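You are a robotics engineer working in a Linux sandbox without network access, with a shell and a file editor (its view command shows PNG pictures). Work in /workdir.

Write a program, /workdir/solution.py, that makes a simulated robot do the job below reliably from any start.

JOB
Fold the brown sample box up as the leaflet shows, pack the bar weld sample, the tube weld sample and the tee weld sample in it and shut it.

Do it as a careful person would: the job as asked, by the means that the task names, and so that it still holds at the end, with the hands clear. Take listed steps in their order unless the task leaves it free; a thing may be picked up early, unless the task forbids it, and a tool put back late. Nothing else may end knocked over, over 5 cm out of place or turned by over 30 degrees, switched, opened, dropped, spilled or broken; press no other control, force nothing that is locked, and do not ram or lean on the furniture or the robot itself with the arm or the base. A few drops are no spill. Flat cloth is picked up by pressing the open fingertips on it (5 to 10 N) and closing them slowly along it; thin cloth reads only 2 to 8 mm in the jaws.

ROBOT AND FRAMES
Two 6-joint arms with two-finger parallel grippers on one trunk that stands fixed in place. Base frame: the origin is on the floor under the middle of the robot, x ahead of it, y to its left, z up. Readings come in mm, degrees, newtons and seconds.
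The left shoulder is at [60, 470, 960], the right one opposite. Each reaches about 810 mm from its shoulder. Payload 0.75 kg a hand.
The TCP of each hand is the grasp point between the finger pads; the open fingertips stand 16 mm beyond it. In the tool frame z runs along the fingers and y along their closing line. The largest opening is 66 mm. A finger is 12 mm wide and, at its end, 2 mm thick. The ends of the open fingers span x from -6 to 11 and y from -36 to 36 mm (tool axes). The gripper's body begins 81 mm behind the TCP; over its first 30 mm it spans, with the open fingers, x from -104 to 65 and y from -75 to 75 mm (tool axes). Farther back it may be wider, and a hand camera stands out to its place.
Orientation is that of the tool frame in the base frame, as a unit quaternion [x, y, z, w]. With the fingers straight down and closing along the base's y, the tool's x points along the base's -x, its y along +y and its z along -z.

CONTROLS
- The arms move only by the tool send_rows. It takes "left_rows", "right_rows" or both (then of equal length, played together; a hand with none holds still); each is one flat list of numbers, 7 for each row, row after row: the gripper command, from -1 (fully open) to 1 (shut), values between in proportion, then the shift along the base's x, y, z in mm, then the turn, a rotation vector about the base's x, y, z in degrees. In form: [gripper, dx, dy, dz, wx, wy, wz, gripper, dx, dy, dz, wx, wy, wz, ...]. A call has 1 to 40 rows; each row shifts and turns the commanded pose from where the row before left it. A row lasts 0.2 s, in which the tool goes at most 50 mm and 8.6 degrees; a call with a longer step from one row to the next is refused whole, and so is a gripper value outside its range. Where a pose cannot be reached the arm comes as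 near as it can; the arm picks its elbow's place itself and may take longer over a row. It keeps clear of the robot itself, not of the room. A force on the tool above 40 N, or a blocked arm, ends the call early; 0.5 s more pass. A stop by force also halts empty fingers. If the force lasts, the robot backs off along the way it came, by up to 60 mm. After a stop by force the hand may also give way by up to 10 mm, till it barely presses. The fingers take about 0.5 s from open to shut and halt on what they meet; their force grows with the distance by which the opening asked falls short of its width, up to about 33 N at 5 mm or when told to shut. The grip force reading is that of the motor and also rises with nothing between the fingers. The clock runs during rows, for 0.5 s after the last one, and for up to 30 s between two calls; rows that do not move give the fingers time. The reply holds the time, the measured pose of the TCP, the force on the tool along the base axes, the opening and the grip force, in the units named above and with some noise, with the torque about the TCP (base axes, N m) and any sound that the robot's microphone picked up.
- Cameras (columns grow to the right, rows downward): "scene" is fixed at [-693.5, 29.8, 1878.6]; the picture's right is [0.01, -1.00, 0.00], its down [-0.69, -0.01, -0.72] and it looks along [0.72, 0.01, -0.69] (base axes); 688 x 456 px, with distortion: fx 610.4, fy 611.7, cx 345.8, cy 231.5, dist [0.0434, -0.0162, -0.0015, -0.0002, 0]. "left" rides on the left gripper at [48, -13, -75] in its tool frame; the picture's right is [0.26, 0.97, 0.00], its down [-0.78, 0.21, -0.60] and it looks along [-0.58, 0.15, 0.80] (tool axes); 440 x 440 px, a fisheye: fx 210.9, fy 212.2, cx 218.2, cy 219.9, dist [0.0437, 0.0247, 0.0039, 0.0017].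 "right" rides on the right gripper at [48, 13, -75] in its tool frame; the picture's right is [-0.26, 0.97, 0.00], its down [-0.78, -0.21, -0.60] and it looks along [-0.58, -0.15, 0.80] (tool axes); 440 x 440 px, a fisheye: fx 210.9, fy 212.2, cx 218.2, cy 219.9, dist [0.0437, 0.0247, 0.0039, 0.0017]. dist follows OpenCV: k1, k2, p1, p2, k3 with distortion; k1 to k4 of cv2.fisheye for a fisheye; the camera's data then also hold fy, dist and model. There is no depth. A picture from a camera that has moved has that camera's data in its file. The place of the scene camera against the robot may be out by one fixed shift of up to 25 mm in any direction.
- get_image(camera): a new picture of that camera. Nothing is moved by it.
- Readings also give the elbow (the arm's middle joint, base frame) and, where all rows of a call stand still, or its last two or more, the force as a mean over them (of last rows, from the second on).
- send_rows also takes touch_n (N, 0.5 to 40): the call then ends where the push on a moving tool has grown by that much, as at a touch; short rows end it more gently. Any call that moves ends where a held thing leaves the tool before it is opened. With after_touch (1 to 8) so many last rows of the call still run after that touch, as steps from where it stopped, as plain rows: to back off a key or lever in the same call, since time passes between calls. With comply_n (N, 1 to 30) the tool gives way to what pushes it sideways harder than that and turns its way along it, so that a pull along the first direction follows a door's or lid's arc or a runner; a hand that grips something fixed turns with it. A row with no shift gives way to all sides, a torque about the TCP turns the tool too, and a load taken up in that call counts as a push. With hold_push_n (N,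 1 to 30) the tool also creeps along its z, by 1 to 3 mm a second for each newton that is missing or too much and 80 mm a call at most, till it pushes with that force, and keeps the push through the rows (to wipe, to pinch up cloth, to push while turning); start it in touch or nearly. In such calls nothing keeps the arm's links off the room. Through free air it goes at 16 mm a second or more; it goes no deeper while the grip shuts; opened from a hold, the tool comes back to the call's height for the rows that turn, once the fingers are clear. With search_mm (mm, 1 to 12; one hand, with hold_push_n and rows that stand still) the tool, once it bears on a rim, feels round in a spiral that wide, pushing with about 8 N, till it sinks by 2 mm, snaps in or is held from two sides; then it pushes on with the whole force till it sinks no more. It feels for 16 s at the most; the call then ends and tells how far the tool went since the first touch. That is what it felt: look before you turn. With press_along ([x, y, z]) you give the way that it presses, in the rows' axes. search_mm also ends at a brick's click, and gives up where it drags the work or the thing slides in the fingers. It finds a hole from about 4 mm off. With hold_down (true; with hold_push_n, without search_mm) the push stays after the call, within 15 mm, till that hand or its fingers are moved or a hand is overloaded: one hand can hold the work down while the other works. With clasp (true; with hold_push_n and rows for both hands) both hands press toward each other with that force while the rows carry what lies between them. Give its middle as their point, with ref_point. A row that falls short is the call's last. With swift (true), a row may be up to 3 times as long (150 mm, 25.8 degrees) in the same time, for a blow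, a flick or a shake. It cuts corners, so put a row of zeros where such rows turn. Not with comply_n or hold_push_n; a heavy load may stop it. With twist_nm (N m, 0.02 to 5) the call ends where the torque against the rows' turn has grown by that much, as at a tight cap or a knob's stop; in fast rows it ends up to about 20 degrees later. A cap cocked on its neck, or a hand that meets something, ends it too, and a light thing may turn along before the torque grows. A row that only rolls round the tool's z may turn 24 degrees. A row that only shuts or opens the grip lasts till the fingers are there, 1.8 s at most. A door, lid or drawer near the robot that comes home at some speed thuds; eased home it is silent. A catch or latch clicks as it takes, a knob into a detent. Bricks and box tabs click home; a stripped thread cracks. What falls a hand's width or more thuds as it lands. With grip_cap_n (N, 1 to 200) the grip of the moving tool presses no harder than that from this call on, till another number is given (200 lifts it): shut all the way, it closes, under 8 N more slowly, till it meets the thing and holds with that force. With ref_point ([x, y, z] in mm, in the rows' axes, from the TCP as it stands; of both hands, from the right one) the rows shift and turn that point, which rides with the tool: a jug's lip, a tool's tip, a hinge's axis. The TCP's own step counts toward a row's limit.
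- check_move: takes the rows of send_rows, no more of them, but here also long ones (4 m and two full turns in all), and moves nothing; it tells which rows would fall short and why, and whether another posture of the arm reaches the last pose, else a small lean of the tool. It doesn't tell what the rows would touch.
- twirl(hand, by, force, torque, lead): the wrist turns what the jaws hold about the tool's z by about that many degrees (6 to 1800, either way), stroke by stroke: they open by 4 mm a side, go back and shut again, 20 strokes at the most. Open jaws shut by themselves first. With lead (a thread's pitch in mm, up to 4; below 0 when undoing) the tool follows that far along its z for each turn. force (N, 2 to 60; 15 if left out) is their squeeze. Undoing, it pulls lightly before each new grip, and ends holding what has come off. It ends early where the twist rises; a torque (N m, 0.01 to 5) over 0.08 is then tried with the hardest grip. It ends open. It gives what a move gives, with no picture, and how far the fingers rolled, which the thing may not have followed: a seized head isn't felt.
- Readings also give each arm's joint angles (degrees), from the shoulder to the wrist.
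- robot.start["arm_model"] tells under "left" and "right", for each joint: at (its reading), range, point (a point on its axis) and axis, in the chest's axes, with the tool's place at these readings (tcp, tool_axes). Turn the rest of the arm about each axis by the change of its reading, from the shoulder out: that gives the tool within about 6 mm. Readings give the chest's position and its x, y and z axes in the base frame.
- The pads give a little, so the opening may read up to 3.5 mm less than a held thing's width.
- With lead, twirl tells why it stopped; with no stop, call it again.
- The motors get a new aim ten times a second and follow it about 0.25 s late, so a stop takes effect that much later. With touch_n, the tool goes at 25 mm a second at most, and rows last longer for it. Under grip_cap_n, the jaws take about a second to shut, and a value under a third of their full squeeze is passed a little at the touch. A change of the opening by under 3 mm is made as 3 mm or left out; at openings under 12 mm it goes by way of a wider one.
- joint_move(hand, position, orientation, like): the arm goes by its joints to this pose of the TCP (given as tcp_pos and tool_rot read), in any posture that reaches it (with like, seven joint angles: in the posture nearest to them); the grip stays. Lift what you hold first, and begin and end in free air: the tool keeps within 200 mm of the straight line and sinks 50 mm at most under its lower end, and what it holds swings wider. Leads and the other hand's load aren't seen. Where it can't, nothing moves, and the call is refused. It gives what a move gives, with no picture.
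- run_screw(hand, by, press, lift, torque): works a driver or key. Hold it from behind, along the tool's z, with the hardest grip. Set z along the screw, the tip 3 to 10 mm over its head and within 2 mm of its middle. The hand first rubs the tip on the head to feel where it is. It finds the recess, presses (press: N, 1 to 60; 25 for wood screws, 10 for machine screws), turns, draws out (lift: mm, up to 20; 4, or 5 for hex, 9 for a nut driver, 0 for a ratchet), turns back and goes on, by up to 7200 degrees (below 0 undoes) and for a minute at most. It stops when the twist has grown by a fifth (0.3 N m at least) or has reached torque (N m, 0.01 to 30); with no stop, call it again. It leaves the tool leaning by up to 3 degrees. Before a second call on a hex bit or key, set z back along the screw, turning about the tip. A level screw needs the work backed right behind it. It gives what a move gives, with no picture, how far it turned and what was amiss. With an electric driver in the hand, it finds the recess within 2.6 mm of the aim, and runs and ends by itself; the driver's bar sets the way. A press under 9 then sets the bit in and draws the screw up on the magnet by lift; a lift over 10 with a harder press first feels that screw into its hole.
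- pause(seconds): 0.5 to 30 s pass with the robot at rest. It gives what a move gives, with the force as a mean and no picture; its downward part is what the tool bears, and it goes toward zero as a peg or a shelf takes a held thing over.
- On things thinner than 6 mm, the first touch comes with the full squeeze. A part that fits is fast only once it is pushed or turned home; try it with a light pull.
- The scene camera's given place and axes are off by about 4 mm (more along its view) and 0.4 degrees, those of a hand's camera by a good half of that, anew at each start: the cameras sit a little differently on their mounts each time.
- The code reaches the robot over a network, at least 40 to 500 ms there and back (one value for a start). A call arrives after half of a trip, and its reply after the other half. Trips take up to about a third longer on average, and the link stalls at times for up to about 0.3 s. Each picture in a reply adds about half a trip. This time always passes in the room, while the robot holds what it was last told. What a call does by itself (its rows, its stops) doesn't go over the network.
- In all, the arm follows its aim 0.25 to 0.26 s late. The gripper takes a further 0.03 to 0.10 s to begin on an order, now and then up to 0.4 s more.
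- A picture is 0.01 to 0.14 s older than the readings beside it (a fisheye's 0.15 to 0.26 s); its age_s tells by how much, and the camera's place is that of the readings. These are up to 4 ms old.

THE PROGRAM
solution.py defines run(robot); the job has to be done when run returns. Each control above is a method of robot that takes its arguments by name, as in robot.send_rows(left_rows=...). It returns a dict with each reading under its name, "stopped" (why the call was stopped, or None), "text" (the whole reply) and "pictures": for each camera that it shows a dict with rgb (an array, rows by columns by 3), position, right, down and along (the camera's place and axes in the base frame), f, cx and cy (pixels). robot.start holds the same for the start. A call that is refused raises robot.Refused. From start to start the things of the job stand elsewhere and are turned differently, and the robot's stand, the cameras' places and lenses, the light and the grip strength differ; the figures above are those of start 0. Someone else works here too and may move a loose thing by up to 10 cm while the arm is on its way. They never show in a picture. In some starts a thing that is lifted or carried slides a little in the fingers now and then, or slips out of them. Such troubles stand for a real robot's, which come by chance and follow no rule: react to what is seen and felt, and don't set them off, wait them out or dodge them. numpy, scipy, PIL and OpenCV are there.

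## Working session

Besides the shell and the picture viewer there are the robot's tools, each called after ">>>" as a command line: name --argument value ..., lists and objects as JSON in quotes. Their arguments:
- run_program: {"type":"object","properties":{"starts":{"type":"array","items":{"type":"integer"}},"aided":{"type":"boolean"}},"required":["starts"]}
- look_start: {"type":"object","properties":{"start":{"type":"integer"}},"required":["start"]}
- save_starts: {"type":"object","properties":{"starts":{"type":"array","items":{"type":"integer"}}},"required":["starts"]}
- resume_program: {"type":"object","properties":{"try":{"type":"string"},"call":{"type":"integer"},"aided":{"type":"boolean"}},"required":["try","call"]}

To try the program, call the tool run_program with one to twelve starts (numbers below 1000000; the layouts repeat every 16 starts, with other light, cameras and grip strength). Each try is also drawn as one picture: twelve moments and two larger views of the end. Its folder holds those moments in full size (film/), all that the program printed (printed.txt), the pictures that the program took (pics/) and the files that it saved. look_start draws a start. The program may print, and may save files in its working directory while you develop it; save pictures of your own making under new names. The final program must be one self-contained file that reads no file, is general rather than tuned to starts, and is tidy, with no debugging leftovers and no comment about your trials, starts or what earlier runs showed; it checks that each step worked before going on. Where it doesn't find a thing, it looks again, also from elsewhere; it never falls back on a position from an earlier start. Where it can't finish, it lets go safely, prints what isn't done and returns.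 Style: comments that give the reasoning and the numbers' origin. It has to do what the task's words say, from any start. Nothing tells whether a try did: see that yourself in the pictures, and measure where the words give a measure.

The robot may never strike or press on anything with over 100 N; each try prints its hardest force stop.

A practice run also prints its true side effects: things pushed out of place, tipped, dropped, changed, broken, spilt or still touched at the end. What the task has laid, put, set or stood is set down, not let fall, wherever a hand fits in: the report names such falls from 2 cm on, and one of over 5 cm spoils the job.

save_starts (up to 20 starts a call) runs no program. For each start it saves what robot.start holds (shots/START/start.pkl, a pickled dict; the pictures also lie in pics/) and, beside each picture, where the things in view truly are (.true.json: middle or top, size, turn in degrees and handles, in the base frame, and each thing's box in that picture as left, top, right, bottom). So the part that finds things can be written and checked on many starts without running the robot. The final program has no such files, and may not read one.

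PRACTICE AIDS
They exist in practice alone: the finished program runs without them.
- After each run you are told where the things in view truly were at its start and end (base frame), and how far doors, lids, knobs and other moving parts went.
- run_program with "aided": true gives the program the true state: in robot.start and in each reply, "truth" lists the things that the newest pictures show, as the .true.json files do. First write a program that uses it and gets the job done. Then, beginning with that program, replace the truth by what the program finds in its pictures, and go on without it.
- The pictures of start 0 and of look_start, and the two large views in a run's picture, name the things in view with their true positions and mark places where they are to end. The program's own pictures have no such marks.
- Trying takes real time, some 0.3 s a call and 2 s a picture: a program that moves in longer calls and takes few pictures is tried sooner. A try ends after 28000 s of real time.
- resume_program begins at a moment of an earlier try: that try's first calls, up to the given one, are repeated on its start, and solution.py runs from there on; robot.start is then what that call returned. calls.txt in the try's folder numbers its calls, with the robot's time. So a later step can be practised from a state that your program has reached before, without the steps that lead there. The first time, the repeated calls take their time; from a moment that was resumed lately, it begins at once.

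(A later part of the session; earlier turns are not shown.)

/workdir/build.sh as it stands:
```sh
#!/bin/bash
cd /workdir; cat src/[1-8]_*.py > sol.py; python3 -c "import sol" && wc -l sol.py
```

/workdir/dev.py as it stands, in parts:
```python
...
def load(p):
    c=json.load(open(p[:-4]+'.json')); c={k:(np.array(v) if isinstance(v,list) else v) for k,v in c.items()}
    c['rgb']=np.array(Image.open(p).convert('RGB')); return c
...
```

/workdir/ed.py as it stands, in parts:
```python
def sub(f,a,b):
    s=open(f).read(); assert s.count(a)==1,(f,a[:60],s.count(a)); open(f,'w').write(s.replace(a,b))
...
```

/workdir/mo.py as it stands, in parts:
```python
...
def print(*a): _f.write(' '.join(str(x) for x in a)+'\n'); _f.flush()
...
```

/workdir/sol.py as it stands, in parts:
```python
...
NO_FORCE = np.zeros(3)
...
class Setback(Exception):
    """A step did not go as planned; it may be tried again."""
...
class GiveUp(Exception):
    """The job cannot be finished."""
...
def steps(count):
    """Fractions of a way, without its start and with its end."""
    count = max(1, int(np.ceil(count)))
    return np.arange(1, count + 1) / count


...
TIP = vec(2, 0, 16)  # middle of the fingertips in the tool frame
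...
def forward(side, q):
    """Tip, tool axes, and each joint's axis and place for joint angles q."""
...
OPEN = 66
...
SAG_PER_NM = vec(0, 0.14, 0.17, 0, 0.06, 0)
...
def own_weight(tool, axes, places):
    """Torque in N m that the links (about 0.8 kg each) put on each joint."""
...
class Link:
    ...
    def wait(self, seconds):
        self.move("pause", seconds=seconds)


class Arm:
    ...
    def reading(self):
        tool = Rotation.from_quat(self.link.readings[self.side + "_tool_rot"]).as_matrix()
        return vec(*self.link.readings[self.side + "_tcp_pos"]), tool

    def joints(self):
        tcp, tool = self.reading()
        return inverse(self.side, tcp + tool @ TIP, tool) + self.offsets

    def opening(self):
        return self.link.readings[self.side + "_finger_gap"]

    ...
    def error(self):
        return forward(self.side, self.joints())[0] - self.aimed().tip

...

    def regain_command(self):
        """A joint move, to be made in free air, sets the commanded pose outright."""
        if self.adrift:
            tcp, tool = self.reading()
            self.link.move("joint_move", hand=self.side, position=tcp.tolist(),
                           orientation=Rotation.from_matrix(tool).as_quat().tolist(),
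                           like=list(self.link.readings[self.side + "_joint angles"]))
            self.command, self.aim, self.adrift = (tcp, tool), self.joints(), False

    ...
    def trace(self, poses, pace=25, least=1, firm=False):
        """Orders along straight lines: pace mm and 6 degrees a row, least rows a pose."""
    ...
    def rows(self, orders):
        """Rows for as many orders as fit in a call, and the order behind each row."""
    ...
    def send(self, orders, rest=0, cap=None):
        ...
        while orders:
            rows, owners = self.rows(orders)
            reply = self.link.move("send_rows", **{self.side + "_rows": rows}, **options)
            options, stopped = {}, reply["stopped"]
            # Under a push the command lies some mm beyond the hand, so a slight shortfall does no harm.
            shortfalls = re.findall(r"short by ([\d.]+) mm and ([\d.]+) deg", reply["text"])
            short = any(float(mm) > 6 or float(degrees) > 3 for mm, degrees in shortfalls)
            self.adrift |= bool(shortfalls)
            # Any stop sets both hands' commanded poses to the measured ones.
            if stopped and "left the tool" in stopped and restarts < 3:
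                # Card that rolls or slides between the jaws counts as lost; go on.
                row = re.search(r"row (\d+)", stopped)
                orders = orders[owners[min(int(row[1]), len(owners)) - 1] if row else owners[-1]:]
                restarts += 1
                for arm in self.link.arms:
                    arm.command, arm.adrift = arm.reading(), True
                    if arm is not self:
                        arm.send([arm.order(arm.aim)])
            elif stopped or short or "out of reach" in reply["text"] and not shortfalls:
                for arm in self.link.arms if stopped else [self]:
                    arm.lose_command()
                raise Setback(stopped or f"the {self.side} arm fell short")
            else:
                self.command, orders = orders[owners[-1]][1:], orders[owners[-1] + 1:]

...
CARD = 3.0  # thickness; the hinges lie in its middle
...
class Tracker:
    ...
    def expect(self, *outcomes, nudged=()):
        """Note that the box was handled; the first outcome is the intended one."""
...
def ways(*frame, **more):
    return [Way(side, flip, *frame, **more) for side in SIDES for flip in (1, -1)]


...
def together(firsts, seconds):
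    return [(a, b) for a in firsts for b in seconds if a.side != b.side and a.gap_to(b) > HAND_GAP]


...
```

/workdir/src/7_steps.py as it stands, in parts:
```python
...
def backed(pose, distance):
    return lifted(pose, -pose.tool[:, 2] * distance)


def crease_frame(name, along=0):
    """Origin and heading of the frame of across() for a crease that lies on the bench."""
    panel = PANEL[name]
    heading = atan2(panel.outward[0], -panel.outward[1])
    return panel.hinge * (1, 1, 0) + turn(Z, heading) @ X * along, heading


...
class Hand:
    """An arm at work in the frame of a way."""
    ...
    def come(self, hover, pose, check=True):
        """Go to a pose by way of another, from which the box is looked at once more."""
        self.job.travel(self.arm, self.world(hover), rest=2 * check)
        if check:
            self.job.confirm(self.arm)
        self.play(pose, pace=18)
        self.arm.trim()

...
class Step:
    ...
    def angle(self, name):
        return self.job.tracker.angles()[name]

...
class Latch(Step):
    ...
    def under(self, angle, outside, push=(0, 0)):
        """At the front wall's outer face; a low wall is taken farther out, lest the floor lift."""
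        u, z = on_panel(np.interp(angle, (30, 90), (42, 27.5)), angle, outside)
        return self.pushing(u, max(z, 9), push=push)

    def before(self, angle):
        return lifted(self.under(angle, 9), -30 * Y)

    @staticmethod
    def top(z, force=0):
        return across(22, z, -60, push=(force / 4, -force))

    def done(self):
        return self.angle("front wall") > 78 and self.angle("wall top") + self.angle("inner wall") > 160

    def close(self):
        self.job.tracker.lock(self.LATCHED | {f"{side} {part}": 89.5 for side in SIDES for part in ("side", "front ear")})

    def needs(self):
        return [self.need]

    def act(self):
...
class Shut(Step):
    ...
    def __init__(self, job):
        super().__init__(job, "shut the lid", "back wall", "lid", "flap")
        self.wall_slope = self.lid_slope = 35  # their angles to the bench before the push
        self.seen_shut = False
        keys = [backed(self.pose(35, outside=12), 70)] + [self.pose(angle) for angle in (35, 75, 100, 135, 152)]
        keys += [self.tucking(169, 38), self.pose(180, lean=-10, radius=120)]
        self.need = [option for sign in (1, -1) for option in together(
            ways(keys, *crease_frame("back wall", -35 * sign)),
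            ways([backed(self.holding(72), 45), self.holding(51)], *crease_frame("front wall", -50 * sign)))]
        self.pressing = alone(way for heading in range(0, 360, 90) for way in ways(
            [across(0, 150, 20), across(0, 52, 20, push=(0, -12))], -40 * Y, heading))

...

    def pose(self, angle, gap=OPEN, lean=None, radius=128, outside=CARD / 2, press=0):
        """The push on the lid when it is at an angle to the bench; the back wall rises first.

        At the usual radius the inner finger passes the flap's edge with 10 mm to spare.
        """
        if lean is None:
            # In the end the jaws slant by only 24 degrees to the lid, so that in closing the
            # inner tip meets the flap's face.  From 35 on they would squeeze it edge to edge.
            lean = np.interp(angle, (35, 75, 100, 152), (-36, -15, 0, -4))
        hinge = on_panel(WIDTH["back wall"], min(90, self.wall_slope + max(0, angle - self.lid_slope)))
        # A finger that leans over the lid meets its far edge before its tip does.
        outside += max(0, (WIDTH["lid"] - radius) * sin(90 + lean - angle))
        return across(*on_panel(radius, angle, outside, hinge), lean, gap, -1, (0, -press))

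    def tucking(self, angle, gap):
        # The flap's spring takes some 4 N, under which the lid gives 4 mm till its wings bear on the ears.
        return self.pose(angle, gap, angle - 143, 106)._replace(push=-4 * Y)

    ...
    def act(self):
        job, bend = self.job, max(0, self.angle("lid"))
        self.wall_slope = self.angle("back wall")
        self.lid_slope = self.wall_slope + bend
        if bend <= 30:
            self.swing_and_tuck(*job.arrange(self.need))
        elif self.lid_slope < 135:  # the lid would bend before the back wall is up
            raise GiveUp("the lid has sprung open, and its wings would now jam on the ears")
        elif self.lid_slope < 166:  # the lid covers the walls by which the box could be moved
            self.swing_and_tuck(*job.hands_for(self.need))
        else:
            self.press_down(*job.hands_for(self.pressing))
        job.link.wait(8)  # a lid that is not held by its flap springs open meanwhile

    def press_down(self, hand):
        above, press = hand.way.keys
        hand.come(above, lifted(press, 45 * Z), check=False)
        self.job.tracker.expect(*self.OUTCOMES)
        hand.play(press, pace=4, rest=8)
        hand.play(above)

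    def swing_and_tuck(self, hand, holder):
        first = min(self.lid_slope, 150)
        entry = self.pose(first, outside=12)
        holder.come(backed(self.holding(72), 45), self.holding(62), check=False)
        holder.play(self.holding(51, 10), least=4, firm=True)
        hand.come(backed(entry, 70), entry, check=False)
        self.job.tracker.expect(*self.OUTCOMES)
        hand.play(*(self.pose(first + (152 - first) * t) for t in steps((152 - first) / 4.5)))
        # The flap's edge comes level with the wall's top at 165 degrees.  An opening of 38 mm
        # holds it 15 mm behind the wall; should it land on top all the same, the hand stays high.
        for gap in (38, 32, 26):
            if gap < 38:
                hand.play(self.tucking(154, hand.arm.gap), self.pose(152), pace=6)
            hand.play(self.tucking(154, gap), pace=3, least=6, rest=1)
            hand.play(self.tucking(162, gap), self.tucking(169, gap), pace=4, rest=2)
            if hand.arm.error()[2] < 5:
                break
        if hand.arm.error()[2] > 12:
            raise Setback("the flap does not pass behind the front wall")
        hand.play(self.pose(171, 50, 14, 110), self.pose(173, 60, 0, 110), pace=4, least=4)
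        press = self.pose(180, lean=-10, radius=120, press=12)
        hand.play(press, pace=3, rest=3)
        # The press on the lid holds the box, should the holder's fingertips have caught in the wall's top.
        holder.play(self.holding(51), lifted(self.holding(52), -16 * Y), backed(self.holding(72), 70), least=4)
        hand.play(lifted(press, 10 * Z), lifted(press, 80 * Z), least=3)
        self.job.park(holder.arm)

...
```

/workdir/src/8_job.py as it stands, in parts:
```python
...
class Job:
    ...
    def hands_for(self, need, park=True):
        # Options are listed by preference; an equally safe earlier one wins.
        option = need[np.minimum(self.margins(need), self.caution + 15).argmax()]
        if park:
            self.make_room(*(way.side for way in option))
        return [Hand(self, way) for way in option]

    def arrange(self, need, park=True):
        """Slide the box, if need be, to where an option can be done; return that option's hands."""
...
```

```bash
cd /workdir; python - <<'E'
import glob,re,numpy as np
# errors before and after a restart, in pinch / overbend
n=0
for f in sorted(glob.glob('runs/06[4-9]*/trace.txt')+glob.glob('runs/070*/trace.txt')):
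    L=[l for l in open(f) if l[0]!='#']
    for i,l in enumerate(L):
        if 'left the tool' in l and 'swing' not in l and 'left the tool' not in L[i-1]+L[i-2]:
            h=l.split()[2]; 
            seq=[]
            for m in L[i-2:i+12]:
                w=m.split()
                if len(w)>3 and w[2]==h: seq.append(w[1].split(':')[0][:4]+':'+w[3][1:]+('!' if 'left the tool' in m else ''))
                elif 'regain' in m: seq.append('REGAIN'); break
            n+=1
            if n%2==0: print(f[5:16],' '.join(seq))
E
```

```text
064_start32 roll:-0,1,-2 pinc:-0,-0,-3! pinc:0,-0,-3 pinc:-3,2,5 pinc:-3,2,7 REGAIN
064_start32 roll:4,-1,-4 pinc:4,2,-4! pinc:4,2,-2 pinc:7,0,6 pinc:6,-2,8 REGAIN
064_start35 over:3,-1,-4 over:16,-1,-6! over:-1,-5,5 let_:-0,-5,5 let_:1,-6,5 REGAIN
064_start36 roll:0,1,-3 pinc:2,2,-4! pinc:1,2,-3 pinc:-2,2,1 pinc:-2,1,4 REGAIN
064_start38 over:2,1,-3 over:15,3,-6! over:-1,-4,6 let_:-1,-6,7 let_:-0,-6,6 REGAIN
064_start41 take:-5,-1,-2 take:-5,-0,-1 take:-3,-0,-50! take:4,2,5 REGAIN
064_start43 roll:1,0,-3 pinc:5,0,-4! pinc:4,-0,-3 pinc:2,-3,3 pinc:-1,-6,3 REGAIN
064_start43 over:-4,1,-2 over:-19,1,-7! over:-4,-4,5 let_:-4,-3,6 let_:-3,-3,6 REGAIN
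064_start44 over:-4,1,-4 over:-23,2,-9! over:-3,-2,2 let_:-2,-4,2 let_:-3,-3,2 REGAIN
064_start46 trim:1,1,-1 trim:0,-1,-1 act:0,-4,1! act:-1,-4,1 act:-2,-7,3 pres:-0,-2,5
064_start47 over:2,-0,-3 over:17,2,-6! over:-0,-2,2 let_:-1,-3,3 let_:-1,-2,2 REGAIN
065_start48 over:7,-0,-4 over:22,6,-8! over:13,-2,7 let_:13,-2,8 let_:12,0,6 REGAIN
065_start48 over:-3,-1,-4 over:-18,2,-6! over:-2,-2,2 let_:-1,-4,3 let_:-3,-1,2 REGAIN
065_start49 over:5,2,-3 over:16,2,-5! over:5,4,6 let_:6,4,6 let_:6,4,5 REGAIN
065_start50 roll:-1,-1,-4 pinc:-3,0,-3! pinc:-3,-1,-3 pinc:-1,-3,6 pinc:1,-6,10 REGAIN
065_start50 over:3,1,-2 over:16,-1,-4! over:4,3,6 let_:4,2,6 let_:4,4,6 REGAIN
065_start54 roll:0,4,-3 pinc:1,2,-3! pinc:2,3,-3 pinc:2,0,2 pinc:5,-5,9 REGAIN
065_start55 over:4,1,-6 over:15,3,-8! over:1,-1,2 let_:1,-1,1 let_:2,-0,1 REGAIN
065_start56 over:2,1,-4 over:13,2,-5! over:1,-1,4 let_:2,-0,5 let_:3,-2,2 REGAIN
065_start62 trim:2,1,1 trim:-0,-1,2 act:-1,-5,4! act:-1,-4,4 act:-2,-8,7 pres:1,-4,8
070_start64 over:-4,-0,-3 over:-19,0,-6! over:-2,-3,4 let_:-2,-4,5 let_:-1,-5,4 REGAIN
070_start66 over:2,-1,-3 over:16,-1,-6! over:5,5,8 let_:5,4,9 let_:5,4,8 REGAIN
070_start67 over:5,-1,-7 over:16,0,-7! over:1,-0,4 let_:1,-1,5 let_:1,-1,1 REGAIN
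070_start67 over:-4,-0,-5 over:-15,-0,-6! over:0,-3,7 let_:-2,-5,8 let_:-2,-4,7 REGAIN
070_start68 over:0,1,-5 over:0,19,-6! over:3,-3,6 let_:4,-2,6 let_:4,-2,5 REGAIN
070_start69 roll:1,3,-3 pinc:1,2,-3! pinc:2,3,-3 pinc:2,2,0 pinc:6,0,4 REGAIN
070_start71 roll:2,1,-3 pinc:1,-1,-3! pinc:1,-1,-2 pinc:3,0,3 pinc:3,1,4 REGAIN
070_start71 over:-4,-0,-4 over:15,-1,-7! over:5,3,6 let_:4,3,7 let_:4,1,5 REGAIN
070_start72 roll:1,3,-3 pinc:0,1,-4! pinc:1,3,-3 pinc:2,3,-1 pinc:3,6,4 REGAIN
070_start73 act:-3,0,-2 trim:-0,-0,0 act:-1,-4,0! act:-0,-4,0 act:-1,-7,3 pres:4,-1,5
070_start73 over:-3,0,-2 over:-17,2,-5! over:1,-2,4 let_:2,-4,4 let_:2,-3,3 REGAIN
070_start77 over:1,1,-4 over:-1,20,-6! over:3,-1,5 let_:4,-1,5 let_:5,-1,5 REGAIN
070_start79 over:-0,1,-3 over:17,-1,-7! over:4,-3,7 let_:4,-2,7 let_:4,-3,6 REGAIN
```

```bash
cd /workdir; cat > an9.py <<'E'
import glob,re,pickle,numpy as np,sol
from sol import *
R={}
for d in sorted(glob.glob('runs/06[45]_*')+glob.glob('runs/070_*')):
    try: S=pickle.load(open(d+'/servo.pkl','rb'))
    except Exception: continue
    L=[l for l in open(d+'/trace.txt') if l[0]!='#']; k=-1; adrift={'l':0,'r':0}; rows=[]
    for l in L:
        w=l.split()
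        if len(w)>3 and w[2] in 'lr' and w[3][0]=='e':
            k+=1; rows.append((w[1].split(':')[0],w[2],'left the tool' in l,k))
        elif 'regain' in l: rows.append(('regain',None,0,None))
    if k+1!=len(S): continue
    last=None
    for i,(n,h,stop,k) in enumerate(rows):
        if stop: last=(i,n,k)
        if n in('pinch','let_go') and i+1<len(rows) and rows[i+1][0]!=n:
            side,aim,told,q=S[k][:4]; tip,tool,ax,pl=forward(side,aim); w=own_weight(tool,ax,pl)
            sag=forward(side,aim+SAG_PER_NM*w)[0][2]-tip[2]
            key=(n,rows[i-2][0] if n=='let_go' else '',bool(last and i-last[0]<6))
            R.setdefault(key,[]).append([*(q-aim),*(SAG_PER_NM*w)[[1,2,4]],(forward(side,q)[0]-tip)[2],sag])
np.set_printoptions(precision=2,suppress=True,linewidth=150)
for k,v in sorted(R.items()):
    v=np.array(v)
    if len(v)>5: print(k,len(v)); print('  ',v.mean(0)); print('  ',v.std(0))
E
python an9.py
```

```text
('let_go', 'act', False) 231
   [ -0.     0.18   0.08   0.04  -0.15  -0.07   1.03   0.51  -0.    -1.74 -10.13]
   [0.17 0.3  0.54 0.24 0.4  0.33 0.19 0.06 0.01 1.83 2.8 ]
('let_go', 'overbend', False) 181
   [-0.03  0.23  0.07 -0.02 -0.2  -0.02  0.88  0.48  0.   -1.76 -8.07]
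   [0.28 0.31 0.45 0.4  0.33 0.5  0.19 0.06 0.   1.63 2.7 ]
('let_go', 'overbend', True) 40
   [-0.03 -0.33 -0.42 -0.01 -0.06 -0.05  0.94  0.5   0.    4.2  -8.82]
   [0.25 0.21 0.55 0.5  0.36 0.5  0.11 0.03 0.   2.15 1.76]
('let_go', 'take_along', False) 275
   [ -0.01   0.18   0.15   0.06  -0.19  -0.01   1.07   0.54   0.    -2.09 -11.17]
   [0.18 0.27 0.47 0.22 0.34 0.3  0.18 0.05 0.   1.33 3.05]
('pinch', '', False) 575
   [-0.04  0.08  0.14 -0.    0.02 -0.02  0.96  0.47  0.   -1.   -9.08]
   [0.31 0.24 0.34 0.43 0.5  0.36 0.21 0.09 0.   1.41 3.39]
('pinch', '', True) 16
   [ 0.09 -0.25 -0.96  0.18  0.39  0.1   0.98  0.52  0.    6.14 -9.82]
   [0.12 0.28 0.48 0.39 0.4  0.53 0.13 0.04 0.   2.37 2.35]
```

```bash
cd /workdir; cat ed.py; cat > e1.py <<'E'
from ed import *
sub(A,'''    def regain_command(self):''','''    def guess_command(self):
        """A stop sets the commanded pose to the measured one; the arm then sinks by 0.7 of its sag."""
        q = self.joints()
        sag = SAG_PER_NM * own_weight(*forward(self.side, q)[1:])
        tip, tool = forward(self.side, q - self.offsets - 0.7 * sag)[:2]
        self.command, self.adrift = (tip - tool @ TIP, tool), True

    def regain_command(self):''')
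sub(A,'''                    arm.command, arm.adrift = arm.reading(), True
''','''                    arm.guess_command()
''')
sub(A,'''            # Any stop sets both hands' commanded poses to the measured ones.
''','''            # Any stop resets the commanded poses of both hands.
''')
sub(S,'''        self.wall_slope = self.lid_slope = 35  # their angles to the bench before the push
        self.seen_shut = False
        keys = [backed(self.pose(35, outside=12), 70)] + [self.pose(angle) for angle in (35, 75, 100, 135, 152)]
        keys += [self.tucking(169, 38), self.pose(180, lean=-10, radius=120)]
        self.need = [option for sign in (1, -1) for option in together(
            ways(keys, *crease_frame("back wall", -35 * sign)),
            ways([backed(self.holding(72), 45), self.holding(51)], *crease_frame("front wall", -50 * sign)))]
''','''        self.seen_shut = False
        self.need = self.need_for([self.pose(35, outside=12), *map(self.pose, (35, 75, 100, 135, 152))])
''')
sub(S,'''    @staticmethod
    def holding(z, force=0):''','''    def need_for(self, swing):
        keys = [backed(swing[0], 70), *swing[1:], self.tucking(169, 38), self.pose(180, lean=-10, radius=120)]
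        return [option for sign in (1, -1) for option in together(
            ways(keys, *crease_frame("back wall", -35 * sign)),
            ways([backed(self.holding(72), 45), self.holding(51)], *crease_frame("front wall", -50 * sign)))]

    @staticmethod
    def holding(z, force=0):''')
sub(S,'''    def pose(self, angle, gap=OPEN, lean=None, radius=128, outside=CARD / 2, press=0):
        """The push on the lid when it is at an angle to the bench; the back wall rises first.

        At the usual radius''','''    @staticmethod
    def pose(angle, gap=OPEN, lean=None, radius=128, outside=CARD / 2, press=0, bend=0):
        """The push on the lid when it is at an angle to the bench.

        The lid keeps its bend against the back wall till that is upright.
        At the usual radius''')
sub(S,'''min(90, self.wall_slope + max(0, angle - self.lid_slope)))''','''min(90, angle - bend))''')
sub(S,'''        job, bend = self.job, max(0, self.angle("lid"))
        self.wall_slope = self.angle("back wall")
        self.lid_slope = self.wall_slope + bend
        if bend <= 30:
            self.swing_and_tuck(*job.arrange(self.need))
        elif self.lid_slope < 135:  # the lid would bend before the back wall is up
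            raise GiveUp("the lid has sprung open, and its wings would now jam on the ears")
        elif self.lid_slope < 166:  # the lid covers the walls by which the box could be moved
            self.swing_and_tuck(*job.hands_for(self.need))
        else:
            self.press_down(*job.hands_for(self.pressing))
        job.link.wait(8)  # a lid that is not held by its flap springs open meanwhile
''','''        job, bend = self.job, max(0, self.angle("lid"))
        slope = self.angle("back wall") + bend
        if bend <= 30:
            self.swing_and_tuck(self.swing(slope, bend), *job.arrange(self.need))
        elif slope < 135:
            swing = self.swing_from_hinge(slope, bend)
            self.swing_and_tuck(swing, *job.arrange(self.need_for(swing)))
        elif slope < 166:  # the wings are past the ears; the lid covers the walls by which the box is moved
            self.swing_and_tuck(self.swing(min(slope, 150), 0), *job.hands_for(self.need))
        else:
            self.press_down(*job.hands_for(self.pressing))
        job.link.wait(8)  # a lid that is not held by its flap springs open meanwhile

    def swing(self, slope, bend):
        """Poses from just behind the lid to where the flap is drawn in."""
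        angles = [slope + (152 - slope) * t for t in steps((152 - slope) / 4.5)]
        return [self.pose(slope, outside=12, bend=bend)] + [self.pose(angle, bend=bend) for angle in angles]

    def swing_from_hinge(self, slope, bend):
        """The same for a lid that has sprung open, and whose crease has lost its stiffness.

        Pushed at its far end, it would come down with its wings on the ears.  So the
        shut jaws push by the hinge till the back wall is up, and then slide outward.
        """
        lean = np.interp(slope, (75, 95), (-60, -40))  # keeps the gripper's body off the lid
        upright = min(90 + bend, 145)
        return [self.pose(slope, 0, lean, 12, outside=20, bend=bend),
                self.pose((slope + upright) / 2, 0, -40, 12, bend=bend), self.pose(upright, 0, -40, 12),
                self.pose(150, 0, -40, 45), self.pose(152, OPEN, -38), self.pose(152)]
''')
sub(S,'''    def swing_and_tuck(self, hand, holder):
        first = min(self.lid_slope, 150)
        entry = self.pose(first, outside=12)
''','''    def swing_and_tuck(self, swing, hand, holder):
''')
sub(S,'''        hand.come(backed(entry, 70), entry, check=False)
        self.job.tracker.expect(*self.OUTCOMES)
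        hand.play(*(self.pose(first + (152 - first) * t) for t in steps((152 - first) / 4.5)))
''','''        hand.come(backed(swing[0], 70), swing[0], check=False)
        self.job.tracker.expect(*self.OUTCOMES)
        hand.play(*swing[1:], pace=15)
''')
E
python e1.py && ./build.sh; cat > tweak.py <<'E'
# first try: forced failure after the tuck; then the program goes on by itself
_play=Hand.play
state={'failed':False}
def play(self,*poses,**o):
    import sys
    mine=sys._getframe(1).f_code.co_name=='swing_and_tuck'
    if mine and state['failed'] and o.get('pace')==15:
        for p in poses: _play(self,p,**o)
    else: _play(self,*poses,**o)
    if mine and not state['failed'] and o.get('pace')==3 and o.get('least')==6:
        _play(self,job.steps[0].tucking(160,34),pace=4,rest=38); job.link.wait(10)
        state['failed']=True; raise Setback('forced')
Hand.play=play
sol.STOP=lambda s:s.tries>3
E
cat src/8_job.py | sed -n 1,260p
```

```text
def sub(f,a,b):
    s=open(f).read(); assert s.count(a)==1,(f,a[:60],s.count(a)); open(f,'w').write(s.replace(a,b))
def between(f,a,b,new):
    s=open(f).read(); i=s.index(a); j=s.index(b,i); open(f,'w').write(s[:i]+new+s[j:])
A,V,B,P,S,J=('/workdir/src/'+n+'.py' for n in '2_arm 4_vision 5_bench 6_planner 7_steps 8_job'.split())
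2573 sol.py

# ------------------------------------------------------------------ the job

DOWN = tool_axes(-Z, Y)
OTHER = dict(zip(SIDES, SIDES[::-1]))
HIGH = 1060          # fingertips at this height pass over the leaflet's stand
LOOK_DISTANCE = 320  # from here a hand's camera takes in the whole blank


def overhead(side, x, y, lean=0, spin=0):
    """A pose high over the bench, given for the left hand and mirrored for the right."""
    tip = vec(x, y if side == "left" else -y, HIGH)
    out = unit((tip - SHOULDER[side]) * (1, 1, 0))
    return Pose(tip, turn(np.cross(out, Z), lean) @ DOWN @ turn(Z, spin))


# Between them these views, from both hands, cover the bench as far as the arms reach.
SURVEY = ((330, 80, 0), (450, 120, 20), (440, 330, 25), (330, 400, 0))


class Job:
    """Runs the steps in their order, and does the looking and travelling for them."""

    def __init__(self, robot):
        self.link, self.tracker, self.bench = Link(robot), Tracker(), None
        self.arms = {side: Arm(self.link, side) for side in SIDES}
        self.mounts = {}
        for side, arm in self.arms.items():
            (tcp, tool), (eye, axes) = arm.reading(), camera_pose(robot.start["pictures"][side])
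            self.mounts[side] = (eye - tcp) @ tool - TIP, tool.T @ axes
        self.busy = "left"  # the hand that last worked at the box
        self.caution = 0    # mm of margin asked for on top, after a move has fallen short
        self.alarms = 0     # close views that did not fit, since an action last went through
        self.searches = self.clearings = 0
        self.viewpoints = {side: [] for side in SIDES}  # joint angles of the latest looks
        self.packing = Pack(self)
        self.stages = [  # within a stage the order is free
            [Fold(self, f"{side} side") for side in SIDES],
            [TurnEar(self, side, end) for end in ("back", "front") for side in SIDES],
            # The inner wall must stand about upright for the jaws to span it and the front wall.
            # Only in the middle do the fingers pass between the ears.
            [Fold(self, "inner wall", goal=79, peak=145, width=46.5, spots=[0])],
            [RaiseFront(self)], [Latch(self)],
            # A wing that is 3 degrees short of upright lands on the side's top edge.  The flap is left
            # to spring outward, for its rubbing on the inner wall is what keeps the lid shut.
            [*(Fold(self, f"{side} wing", goal=87.5, peak=149, dwell=14) for side in SIDES),
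             Fold(self, "flap", goal=52, peak=114)],
            [BendBack(self)], [Seat(self)], [self.packing], [Shut(self)]]
        self.steps = list(itertools.chain(*self.stages))  # those still to do

    # Moving

    def hand_room(self, arm, tips, tools, load=0):
        """Clearance of a hand, in each of some poses, from everything known; load is a held thing's radius."""
        balls, radii = np.concatenate([hand_balls(tips, tools, OPEN), tips[:, None]], 1), np.r_[HAND_RADII, load]
        other = self.arms[OTHER[arm.side]].aimed()
        apart = norm(balls[:, :, None] - hand_balls(other.tip, other.tool, other.gap)) - HAND_RADII
        room = (apart.min(2) - radii).min(1) - HAND_GAP
        if self.bench:
            above = (balls[..., 2] - radii).min(1) - self.tracker.height()
            room = np.min([room, above, self.bench.room(balls, radii),
                           cloud_room(balls, radii, self.tracker.shape().cloud())], 0)
        return room

    def travel(self, arm, pose, rest=0, load=0):
        """Go to a pose by the joints: directly if that is clear, else over the top."""
        arm.regain_command()
        arm.bias, arm.push = np.zeros(6), NO_FORCE

        def raised(end, height):
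            tip = np.maximum(end.tip, (-np.inf, -np.inf, self.tracker.height() + height))
            return nearest_joints(arm.side, tip, end.tool)

        def clearance(route):
            marks = [forward(arm.side, a + (b - a) * t) for a, b in zip([arm.aim] + route, route)
                     for t in steps(abs(b - a).max() / 6)]
            tips, tools = (np.array([mark[k] for mark in marks]) for k in (0, 1))
            return min(self.hand_room(arm, tips, tools, load).min(), 20)

        goal = raised(pose, 0)
        routes = [[goal]] + [[raised(arm.aimed(), height), raised(pose, height), goal]
                             for height in (90, 140, 220, HIGH - BENCH_HEIGHT)]
        route = max(enumerate(routes), key=lambda item: clearance(item[1]) - 2 * item[0])[1]
        arm.gap, start = pose.gap, arm.aim
        try:
            arm.send(arm.sweep(route), rest, cap=FULL_GRIP)
        except Setback:
            arm.send(arm.sweep([(arm.aim + start) / 2]))  # back the way it came, out of the tight spot
            raise

    def park(self, arm):
        pose = overhead(arm.side, 300, 520)
        if norm(arm.aimed().tip - pose.tip) > 10:
            self.travel(arm, pose)

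    def make_room(self, *sides):
        self.busy = sides[0]
        if len(sides) == 1:
            self.park(self.arms[OTHER[sides[0]]])

    def withdraw(self):
        """Let go and back off from wherever the hands are, the one on top first."""
        for arm in sorted(self.arms.values(), key=lambda arm: -arm.aimed().tip[2]):
            pose = arm.aimed()
            if pose.tip[2] < self.tracker.height() + 200:
                arm.gap, arm.push = min(OPEN, arm.opening() + 18), NO_FORCE
                route = [nearest_joints(arm.side, backed(pose, 30).tip + up * Z, pose.tool) for up in (5, 80)]
                try:
                    arm.send([arm.order(arm.aim)], rest=2, cap=FULL_GRIP)
                    arm.send(arm.sweep(route))
                except Setback as setback:
                    print(f"While backing off: {setback}.")

    # Looking

    def picture(self, arm):
        picture = self.link.robot.get_image(camera=arm.side)["pictures"][arm.side]
        return self.tracker.corrected(View(arm.side, picture, self.mounts[arm.side], arm.opening()))

    def adopt_offsets(self):
        for side, arm in self.arms.items():
            arm.offsets = self.tracker.mean[ERRORS[side]][:6].copy()

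    def view_of(self, arm, unlike=()):
        """A picture that takes in most of the box from above, unlike those from some joint angles."""
        cloud, wobble, mount = self.tracker.shape().cloud(), self.tracker.wobble(), self.mounts[arm.side]
        doubt = (wobble ** 2).sum(1)
        out = unit((cloud.mean(0) - SHOULDER[arm.side]) * (1, 1, 0))
        tilt, bearing, spin, ahead, drawn = np.array([
            (*slant, spin, ahead, drawn) for spin in range(0, 360, 30) for ahead in (0, 60) for drawn in (0, 0.5)
            for slant in ((0, 0), (15, 0), (30, 0), (25, 70), (25, -70), (45, 0), (45, 35), (45, -35))], float).T
        focus = cloud.mean(0) + np.outer(drawn, doubt @ cloud / doubt.sum() - cloud.mean(0))
        tools = turn(Z, bearing) @ turn(np.cross(out, Z), tilt) @ DOWN @ turn(Z, spin)
        tips = focus - tools @ (LOOK_DISTANCE * Z + mount[0]) + tools[..., 0] * ahead[:, None]
        q = inverse(arm.side, tips, tools)
        # A crease in doubt is measured only where its panel would move across the line of sight.
        seen = in_sight(cloud, tips, tools, mount, OPEN)
        telling = norm(np.cross(unit(cloud - (tips + tools @ mount[0])[:, None]), wobble))
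        merit = 600 * seen.mean(1) + 300 * (seen * telling) @ np.sqrt(doubt) / (doubt.sum() + 20)
        if len(unlike):
            merit += norm((q[:, None] - np.array(unlike)) * (3, 3, 2, 1.5, 2, 0.7)).min(1) - tilt
        else:
            merit -= abs(q - arm.aim).max(1) / 2 + 4 * tilt
        merit += 50 * np.minimum(0, np.minimum(joint_margin(q) - 5, self.hand_room(arm, tips, tools) - 25))
        self.travel(arm, Pose(tips[merit.argmax()], tools[merit.argmax()]), rest=2)
        return self.picture(arm)

    def glance(self, arm, unlike, reaches, anywhere=False):
        """Take a view and update the tracker from it; return it if that has worked."""
        try:
            view = self.view_of(arm, unlike)
        except Setback as setback:
            print(f"On the way to a viewpoint: {setback}.")
            return None
        if not (any(self.tracker.observe(view, reach) for reach in reaches) or anywhere and self.tracker.relocate(view)):
            return None
        self.adopt_offsets()
        self.bench.spot_samples(view)
        return view

    def look(self, afresh=False):
        """Find the box again and measure its creases; look from elsewhere till that works."""
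        self.tracker.may_have_moved()
        arm = self.arms[self.busy]
        tried = self.viewpoints[arm.side] = self.viewpoints[arm.side][-2:] * afresh
        for attempt in range(6):
            if attempt == 3:  # perhaps other creases have changed than were meant to
                self.tracker.outcomes = [{}]
                self.tracker.doubt([name for name, angle in self.tracker.angles().items() if angle > 10])
            view = self.glance(arm, tried, (55, 150), anywhere=attempt > 0)
            tried.append(arm.aim)
            if view:
                return view
            self.park(self.arms[OTHER[arm.side]])
        raise GiveUp("the box is not to be recognised")

    def confirm(self, arm):
        """From close by, put the box's place right; someone may even have moved it."""
        if not self.tracker.confirm(self.picture(arm)):
            self.alarms += 1
            if self.alarms <= 2:  # after two fresh looks at the box, it is the close view that misleads
                raise Setback("the box is not where it was seen")
        self.adopt_offsets()

    def overviews(self, spin=0):
        for arm in self.arms.values():
            self.make_room(arm.side)
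            for spot in SURVEY:
                self.travel(arm, overhead(arm.side, *spot, spin), rest=2)
                yield self.picture(arm)

    def survey(self):
        """Find the blank, calibrate both arms on it, and map the bench."""
        for arm in self.arms.values():
            arm.regain_command()
            pose = arm.aimed()
            arm.send(arm.sweep([nearest_joints(arm.side, np.maximum(pose.tip, (-np.inf, -np.inf, HIGH)), pose.tool)]))
        for _ in range(3):
            views, self.tracker = list(self.overviews()), Tracker()
            if self.tracker.find_blank(views):
                break
        else:
            raise GiveUp("the flat box was not found")
        self.adopt_offsets()
        self.bench = Bench(self.tracker, views)
        for arm in self.arms[self.busy], self.arms[OTHER[self.busy]]:
            self.make_room(arm.side)
            taken = [view.joints for view in views if view.side == arm.side]
            for _ in range(4):
                views.append(self.glance(arm, taken, (30,)) or self.look())
                taken.append(arm.aim)
        self.bench = Bench(self.tracker, views)
        if len(self.bench.samples) < self.unpacked():
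            self.search(self.unpacked())
        self.choose_first_side()

    def unpacked(self):
        return Pack.COUNT - len(self.packing.packed)

    def search(self, count):
        """Look the bench over till so many samples are known, the fingers each time hiding another part."""
        self.searches += 1
        for view in self.overviews(spin=(0, 60, -60)[self.searches % 3]):
            self.bench.spot_samples(view)
            if len(self.bench.samples) >= count:
                break

    def samples_in_tray(self):
        """The x, in the box frame, of each sample that shows in the tray."""
        self.make_room(self.busy)
        view, (x, y, yaw) = self.look(), self.tracker.place()
        grid = bench_grid(2, self.tracker.height() + CARD, 130, vec(x, y), vec(x, y))
        inside = (abs((grid - (x, y, 0)) @ turn(Z, yaw))[..., :2] < (FLOOR_X, FLOOR_Y)).all(-1)
        return [(blob.centre - (x, y)) @ (cos(yaw), sin(yaw)) for blob in grey_blobs(view, grid, inside)]

    # Running the steps

    def margins(self, need):
        return ease(need, self.bench, self.tracker.place()[None])[:, 0] if need else np.zeros(0)

    def plan_move(self, need):
        """The grip and path of the first move toward a place that suits a need, and that place."""
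        planner = Planner(self.bench, *box_grips(self.tracker.angles()))
        later = [other for step in self.steps if not step.done() for other in step.needs()]
        goal = planner.target([need] + later, self.caution + 3)
        if goal is None:
            raise OutOfReach()
        return *planner.first_leg(goal), planner.places[goal]

    def clear_the_way(self, need):
        """Put aside the sample that most keeps the box from a place that suits a need."""
        if not self.bench.samples or self.clearings >= 10:
            raise OutOfReach()

        def prospect(absent):
            with self.bench.without(absent):
                planner = Planner(self.bench, *box_grips(self.tracker.angles()))
                within = planner.hops < 99
                margin = ease(need, self.bench, planner.places[within]).max(0) - self.caution
                return margin.max() >= 3, (margin.clip(max=15) - planner.distance(planner.home)[within] / 25).max()
```

>>> resume_program --try "075_start106" --call 616 --aided true

```text
start 106: the program ran to its end; ended at 1512 s after 35 calls; force stops 0; side effects: none; picture: runs/078_start106/film.png
truly, at the start (base frame, mm): brown sample box middle [433.0, 253.0, 741.0], turned 26.0 degrees; bar weld sample middle [548.0, 21.0, 748.0], turned -129.0 degrees; brown sample box inside top [432.0, 254.0, 743.0], turned 26.0 degrees; tube weld sample middle [452.0, -31.0, 750.0], turned -51.0 degrees; tee weld sample middle [618.0, 71.0, 750.0], turned 143.0 degrees; brown sample box back wall middle [386.0, 348.0, 741.0], turned to -0.0 degrees (shut 90.0, open 0.0); brown sample box left back ear middle [283.0, 296.0, 741.0], turned to 0.0 degrees (shut 90.0, open 0.0); brown sample box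 left side middle [330.0, 201.0, 741.0], turned to -0.0 degrees (shut 90.0, open 0.0); brown sample box lid middle [342.0, 438.0, 741.0], turned to 0.0 degrees (shut 90.0, open 0.0); brown sample box left lid wing middle [246.0, 394.0, 741.0], turned to 0.0 degrees (shut 90.0, open 0.0); brown sample box right back ear middle [490.0, 398.0, 742.0], turned to 0.0 degrees (shut 90.0, open 0.0); brown sample box right side middle [537.0, 304.0, 741.0], turned to -0.0 degrees (shut 90.0, open 0.0); brown sample box right lid wing middle [435.0, 487.0, 741.0], turned to 0.0 degrees (shut 90.0, open 0.0); brown sample box front wall middle [480.0, 158.0, 741.0], turned to -0.0 degrees (shut 90.0, open 0.0); brown sample box left front ear middle [377.0, 105.0, 741.0], turned to -0.0 degrees (shut 90.0, open 0.0); brown sample box lid flap middle [299.0, 524.0, 741.0], turned to 0.0 degrees (shut 90.0, open 0.0)
truly, at the end (base frame, mm): brown sample box middle [396.0, -5.0, 741.0], turned 17.0 degrees; bar weld sample middle [343.0, 27.0, 751.0], turned -70.0 degrees; brown sample box inside top [395.0, -4.0, 743.0], turned 17.0 degrees; tube weld sample middle [429.0, 48.0, 753.0], turned -78.0 degrees; tee weld sample middle [371.0, 69.0, 762.0], turned -73.0 degrees; brown sample box lid flap middle [346.0, 161.0, 914.0], turned to 79.6 degrees (shut 90.0, open 0.0); brown sample box lid middle [351.0, 145.0, 833.0], turned to 36.6 degrees (shut 90.0, open 0.0)
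truly, parts that move: brown sample box back wall turns from 90 (shut) to 0 (open) degrees: -0 at the start, -0 to 85.9 on the way, 28.1 at the end; brown sample box left back ear turns from 90 (shut) to 0 (open) degrees: 0 at the start, 0 to 90 on the way, 84 at the end; brown sample box left side turns from 90 (shut) to 0 (open) degrees: -0 at the start, -0 to 89.6 on the way, 85.5 at the end; brown sample box lid turns from 90 (shut) to 0 (open) degrees: 0 at the start, -0.9 to 75.1 on the way, 36.6 at the end; brown sample box left lid wing turns from 90 (shut) to 0 (open) degrees: 0 at the start, 0 to 91.9 on the way, 91.9 at the end; brown sample box right back ear turns from 90 (shut) to 0 (open) degrees: 0 at the start, 0 to 90 on the way, 82.2 at the end; brown sample box right side turns from 90 (shut) to 0 (open) degrees: -0 at the start, -0 to 89.6 on the way, 85.7 at the end; brown sample box right lid wing turns from 90 (shut) to 0 (open) degrees: 0 at the start, 0 to 89.6 on the way, 89.6 at the end
To shut the lid: forced; looking again.
Stopped: the box is not to be recognised. Not done: shut the lid.
```

```bash
cd /workdir; r=$(ls -d runs/078*); cat $r/trace.txt | cut -c1-150 | grep -v "pic[0-9]* *$" | sed -n '12,200p'
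```

```text
9 trim:367 l e0,-0,-1 F5,1,-1 g66.0 
10 swing_and_tuck:2087 l e-0,2,-1 F-5,12,1 g66.0 lid=62 lbe=90 rbe=90 tub=420,134,753,-84
11 swing_and_tuck:2093 l e0,1,2 F-5,7,4 g38.9 flap=121 lid=70 bw=84
12 swing_and_tuck:2093 l e0,1,1 F-2,4,4 g34.3 flap=134 lid=75 @=371,126,5 bar=326,118,751,-85 tub=420,134,753,-85
13 swing_and_tuck:2093 l e0,1,1 F-2,4,4 g34.3 
14 swing_and_tuck:2093 @=371,127,5 tub=420,135,753,-85 tee=369,125,753,-85
# ! 14 To shut the lid: forced; looking again.
15 withdraw:2328 l e1,-1,0 F-4,9,4 g52.7 flap=107 lid=72 bw=86
16 withdraw:2329 l e1,0,-3 F-0,1,-5 g52.2 flap=80 lid=42 bw=46 rbe=86
17 withdraw:2328 r e-1,4,8 F-9,-4,10 g16.8 wt=86 iw=93
18 withdraw:2329 r e3,-1,-5 F11,8,-9 g18.2 lid=39 lbe=85 bw=39 rbe=84 wt=56 iw=75 fw=83 @=380,65,5t30 bar=338,106,767,-78 tub=425,110,772,-88 tee=375,
19 travel:2305 l e0,0,0 F9,-11,6 g66.0 lid=37 bw=30 iw=71 fw=81 @=380,66,5t30 bar=338,107,768,-78 tub=424,111,772,-90 tee=371,151,759,-85
#   unexplained 20 (55,)
#   unexplained 20 (150,)
21 travel:2305 r e2,0,-1 F8,-1,4 g66.0 bw=28 rbe=82 ls=86 rs=86 wt=48 iw=67 @=396,-5,17 bar=343,27,751,-70 tub=429,48,753,-78 tee=371,69,762,-73
22 travel:2305 l e1,-1,0 F5,-7,3 g66.0 
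23 view_of:2365 pic1 lfe=85
#   unexplained 23 (55,)
#   unexplained 23 (150,)
#   unexplained 23 (30,)
24 travel:2305 l e0,-1,-1 F-11,11,-9 g66.0 rfe=84
#   unexplained 25 (55,)
#   unexplained 25 (150,)
#   unexplained 25 (30,)
26 travel:2305 l e1,-0,1 F6,-4,4 g66.0 
27 travel:2305 l e1,-0,0 F6,-4,4 g66.0 
#   unexplained 28 (55,)
#   unexplained 28 (150,)
#   unexplained 28 (30,)
29 travel:2305 l e1,1,-1 F-5,9,-6 g66.0 
#   unexplained 30 (55,)
#   unexplained 30 (150,)
#   unexplained 30 (30,)
31 travel:2305 l e-0,0,-1 F-10,14,-9 g66.0 
#   unexplained 32 (55,)
#   unexplained 32 (150,)
#   unexplained 32 (30,)
# ! 32 Stopped: the box is not to be recognised. Not done: shut the lid.
33 travel:2305 l e1,-2,1 F8,1,5 g66.0 
# end 33 1511s cpu100 flap=80 lw=92 lid=37 rw=90 lbe=84 bw=28 rbe=82 ls=86 rs=86 wt=48 iw=67 fw=81 lfe=85 rfe=84
```

```bash
cd /workdir; cat > e1.py <<'E'
from ed import *
sub(J,'''                arm.gap, arm.push = min(OPEN, arm.opening() + 18), NO_FORCE
''','''                # Empty jaws stay shut: in opening, a finger could dig into the card that it lies on.
                arm.gap, arm.push = min(OPEN, arm.opening() + 18) * (arm.opening() > 0.3), NO_FORCE
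''')
sub(S,'''        if hand.arm.error()[2] > 12:
            raise Setback("the flap does not pass behind the front wall")
        hand.play(self.pose(171, 50, 14, 110), self.pose(173, 60, 0, 110), pace=4, least=4)
        press = self.pose(180, lean=-10, radius=120, press=12)
''','''        hand.play(self.pose(171, 50, 14, 110), self.pose(173, 60, 0, 110), pace=4, least=4)
        # On top of the wall, the flap keeps the hand 13 mm high; it is then not forced.
        press = self.pose(180 if hand.arm.error()[2] < 9 else 166, lean=-10, radius=120, press=12)
''')
E
python e1.py && ./build.sh; cat > tweak.py <<'E'
# first try: the hand is 14 mm too high from the tuck on; then the program goes on by itself
_play=Hand.play
def play(self,*poses,**o):
    import sys
    mine=sys._getframe(1).f_code.co_name=='swing_and_tuck'; first=job.steps[0].tries==1
    if mine and not first and o.get('pace')==15:
        for p in poses: _play(self,p,**o)
    else: _play(self,*poses,**o)
    if mine and first and o.get('pace')==3 and o.get('least')==6: job.link.wait(8); self.arm.rise=15
    if mine and first and o.get('least')==3: self.arm.rise=0
Hand.play=play
sol.STOP=lambda s:s.tries>3
E
sed -n 260,400p src/8_job.py
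```

```text
2573 sol.py
                margin = ease(need, self.bench, planner.places[within]).max(0) - self.caution
                return margin.max() >= 3, (margin.clip(max=15) - planner.distance(planner.home)[within] / 25).max()

        (enough, _), sample = max(((prospect([sample]), sample) for sample in self.bench.samples), key=lambda p: p[0])
        with self.bench.without([sample] if enough else self.bench.samples):
            places = np.array([self.tracker.place()])
            if self.margins(need).max() < self.caution:
                _, path, goal = self.plan_move(need)
                places = np.r_[places, path, [goal]]
            option = need[ease(need, self.bench, places[-1:]).argmax()]
        height = self.tracker.height()
        swept = [placed(Shape(self.tracker.angles()).fine_cloud()[::4], places, height).reshape(-1, 3)]
        swept += [placed(way.balls - np.outer(way.radii, Z), places[-1:], height)[0] for way in option
                  if isinstance(way, Way)]
        self.clearings += 1
        set_aside(self, sample, np.concatenate(swept))

    def hands_for(self, need, park=True):
        # Options are listed by preference; an equally safe earlier one wins.
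        option = need[np.minimum(self.margins(need), self.caution + 15).argmax()]
        if park:
            self.make_room(*(way.side for way in option))
        return [Hand(self, way) for way in option]

    def arrange(self, need, park=True):
        """Slide the box, if need be, to where an option can be done; return that option's hands."""
        if not need:
            raise OutOfReach()
        for _ in range(8):
            if self.margins(need).max() >= self.caution:
                return self.hands_for(need, park)
            # A sample that has been lost sight of might be swept off the bench.
            if len(self.bench.samples) < self.unpacked() and self.searches < 6:
                self.search(self.unpacked())
            try:
                grip, path, _ = self.plan_move(need)
            except OutOfReach:
                self.clear_the_way(need)
                continue
            self.make_room(grip.side)
            (carry if box_grips(self.tracker.angles())[1] else drag)(Hand(self, grip), path)
            self.look()
        raise Setback("the box does not go where it is moved")

    def attempt(self, step):
        """One try at a step, ending with a look at how it went."""
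        if step.tries == step.patience:
            raise GiveUp(f"it did not work in {step.tries} tries")
        step.tries += 1
        try:
            step.act()
            self.alarms = 0
            step.check()
        except OutOfReach:
            # Let the others of its stage go first, and make do with a little less margin.
            stage = next(stage for stage in self.stages if step in stage)
            left = sum(other in stage for other in self.steps)
            step.tries, self.caution = step.tries - 1, self.caution - 6 / left
            if self.caution < -16:
                raise GiveUp("the box cannot be brought within reach") from None
            self.steps.insert(left - 1, self.steps.pop(0))
        except Setback as setback:
            print(f"To {step.title}: {setback}; looking again.")
            self.caution = max(self.caution, 0) + 12 * ("short" in str(setback))
            self.withdraw()
            self.tracker.doubt(step.creases)
            self.look(afresh=True)

    def choose_first_side(self):
        """The flat blank can be slid but not turned, so begin with a side that is easy as it lies."""
        planner = Planner(self.bench, *box_grips(self.tracker.angles()))
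        places = planner.places[planner.hops < 99]
        self.steps[:2] = sorted(self.steps[:2], key=lambda side: -min(20, ease(side.bending, self.bench, places).max()))

    def run(self):
        try:
            self.survey()
            while self.steps:
                if self.steps[0].done():
                    self.steps.pop(0).close()
                    self.caution = 0
                else:
                    self.attempt(self.steps[0])
            print("The box is folded, packed and shut.")
        except (Setback, GiveUp) as trouble:
            print(f"Stopped: {trouble}. Not done: {'; '.join(step.title for step in self.steps)}.")
            self.withdraw()
        for arm in self.arms.values():
            try:
                self.park(arm)
            except Setback as setback:
                print(f"The {arm.side} hand is not parked: {setback}.")


def run(robot):
    Job(robot).run()
```

>>> resume_program --try "075_start106" --call 616 --aided true

```text
start 106: the program ran to its end; ended at 1638 s after 113 calls; force stops 2, the hardest at 40 N; side effects: none; picture: runs/079_start106/film.png
truly, at the start (base frame, mm): brown sample box middle [433.0, 253.0, 741.0], turned 26.0 degrees; bar weld sample middle [548.0, 21.0, 748.0], turned -129.0 degrees; brown sample box inside top [432.0, 254.0, 743.0], turned 26.0 degrees; tube weld sample middle [452.0, -31.0, 750.0], turned -51.0 degrees; tee weld sample middle [618.0, 71.0, 750.0], turned 143.0 degrees; brown sample box back wall middle [386.0, 348.0, 741.0], turned to -0.0 degrees (shut 90.0, open 0.0); brown sample box left back ear middle [283.0, 296.0, 741.0], turned to 0.0 degrees (shut 90.0, open 0.0); brown sample box left side middle [330.0, 201.0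, 741.0], turned to -0.0 degrees (shut 90.0, open 0.0); brown sample box lid middle [342.0, 438.0, 741.0], turned to 0.0 degrees (shut 90.0, open 0.0); brown sample box left lid wing middle [246.0, 394.0, 741.0], turned to 0.0 degrees (shut 90.0, open 0.0); brown sample box right back ear middle [490.0, 398.0, 742.0], turned to 0.0 degrees (shut 90.0, open 0.0); brown sample box right side middle [537.0, 304.0, 741.0], turned to -0.0 degrees (shut 90.0, open 0.0); brown sample box right lid wing middle [435.0, 487.0, 741.0], turned to 0.0 degrees (shut 90.0, open 0.0); brown sample box front wall middle [480.0, 158.0, 741.0], turned to -0.0 degrees (shut 90.0, open 0.0); brown sample box left front ear middle [377.0, 105.0, 741.0], turned to -0.0 degrees (shut 90.0, open 0.0); brown sample box lid flap middle [299.0, 524.0, 741.0], turned to 0.0 degrees (shut 90.0, open 0.0)
truly, at the end (base frame, mm): brown sample box middle [365.0, 34.0, 741.0], turned -15.0 degrees; bar weld sample middle [323.0, 92.0, 751.0], turned -102.0 degrees; brown sample box inside top [365.0, 36.0, 743.0], turned -15.0 degrees; tube weld sample middle [410.0, 64.0, 753.0], turned -114.0 degrees; tee weld sample middle [366.0, 83.0, 754.0], turned -104.0 degrees; brown sample box lid flap middle [402.0, 175.0, 927.0], turned to 71.4 degrees (shut 90.0, open 0.0); brown sample box left lid wing middle [313.0, 177.0, 850.0], turned to 91.7 degrees (shut 90.0, open 0.0); brown sample box lid middle [401.0, 171.0, 842.0], turned to 40.5 degrees (shut 90.0, open 0.0); brown sample box right lid wing middle [481.0, 132.0, 850.0], turned to 88.4 degrees (shut 90.0, open 0.0); brown sample box left back ear middle [322.0, 130.0, 767.0], turned to 82.2 degrees (shut 90.0, open 0.0); brown sample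 box back wall middle [391.0, 132.0, 755.0], turned to 34.2 degrees (shut 90.0, open 0.0); brown sample box left side middle [275.0, 58.0, 766.0], turned to 87.1 degrees (shut 90.0, open 0.0); brown sample box right back ear middle [449.0, 96.0, 767.0], turned to 84.1 degrees (shut 90.0, open 0.0); brown sample box inner wall middle [343.0, -48.0, 791.0], turned to 72.8 degrees (shut 90.0, open 0.0); brown sample box left front ear middle [283.0, -27.0, 767.0], turned to 85.4 degrees (shut 90.0, open 0.0); brown sample box right side middle [454.0, 10.0, 766.0], turned to 87.1 degrees (shut 90.0, open 0.0)
truly, parts that move: brown sample box back wall turns from 90 (shut) to 0 (open) degrees: -0 at the start, -0 to 90.6 on the way, 34.2 at the end; brown sample box left back ear turns from 90 (shut) to 0 (open) degrees: 0 at the start, 0 to 108.8 on the way, 82.2 at the end; brown sample box left side turns from 90 (shut) to 0 (open) degrees: -0 at the start, -0 to 89.6 on the way, 87.1 at the end; brown sample box lid turns from 90 (shut) to 0 (open) degrees: 0 at the start, -0.9 to 86.1 on the way, 40.5 at the end; brown sample box left lid wing turns from 90 (shut) to 0 (open) degrees: 0 at the start, 0 to 91.9 on the way, 91.7 at the end; brown sample box right back ear turns from 90 (shut) to 0 (open) degrees: 0 at the start, 0 to 108.2 on the way, 84.1 at the end; brown sample box right side turns from 90 (shut) to 0 (open) degrees: -0 at the start, -0 to 89.6 on the way, 87.1 at the end; brown sample box right lid wing turns from 90 (shut) to 0 (open) degrees: 0 at the start, 0 to 89.6 on the way, 88.4 at the end
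To shut the lid: stopped in row 12 (right hand): the force on the tool passed its limit at 40 N (the readings are from after the stop); the commanded pose is now the measured one; looking again.
To shut the lid: stopped in row 12 (right hand): the force on the tool passed its limit at 40 N (the readings are from after the stop); the commanded pose is now the measured one; looking again.
```

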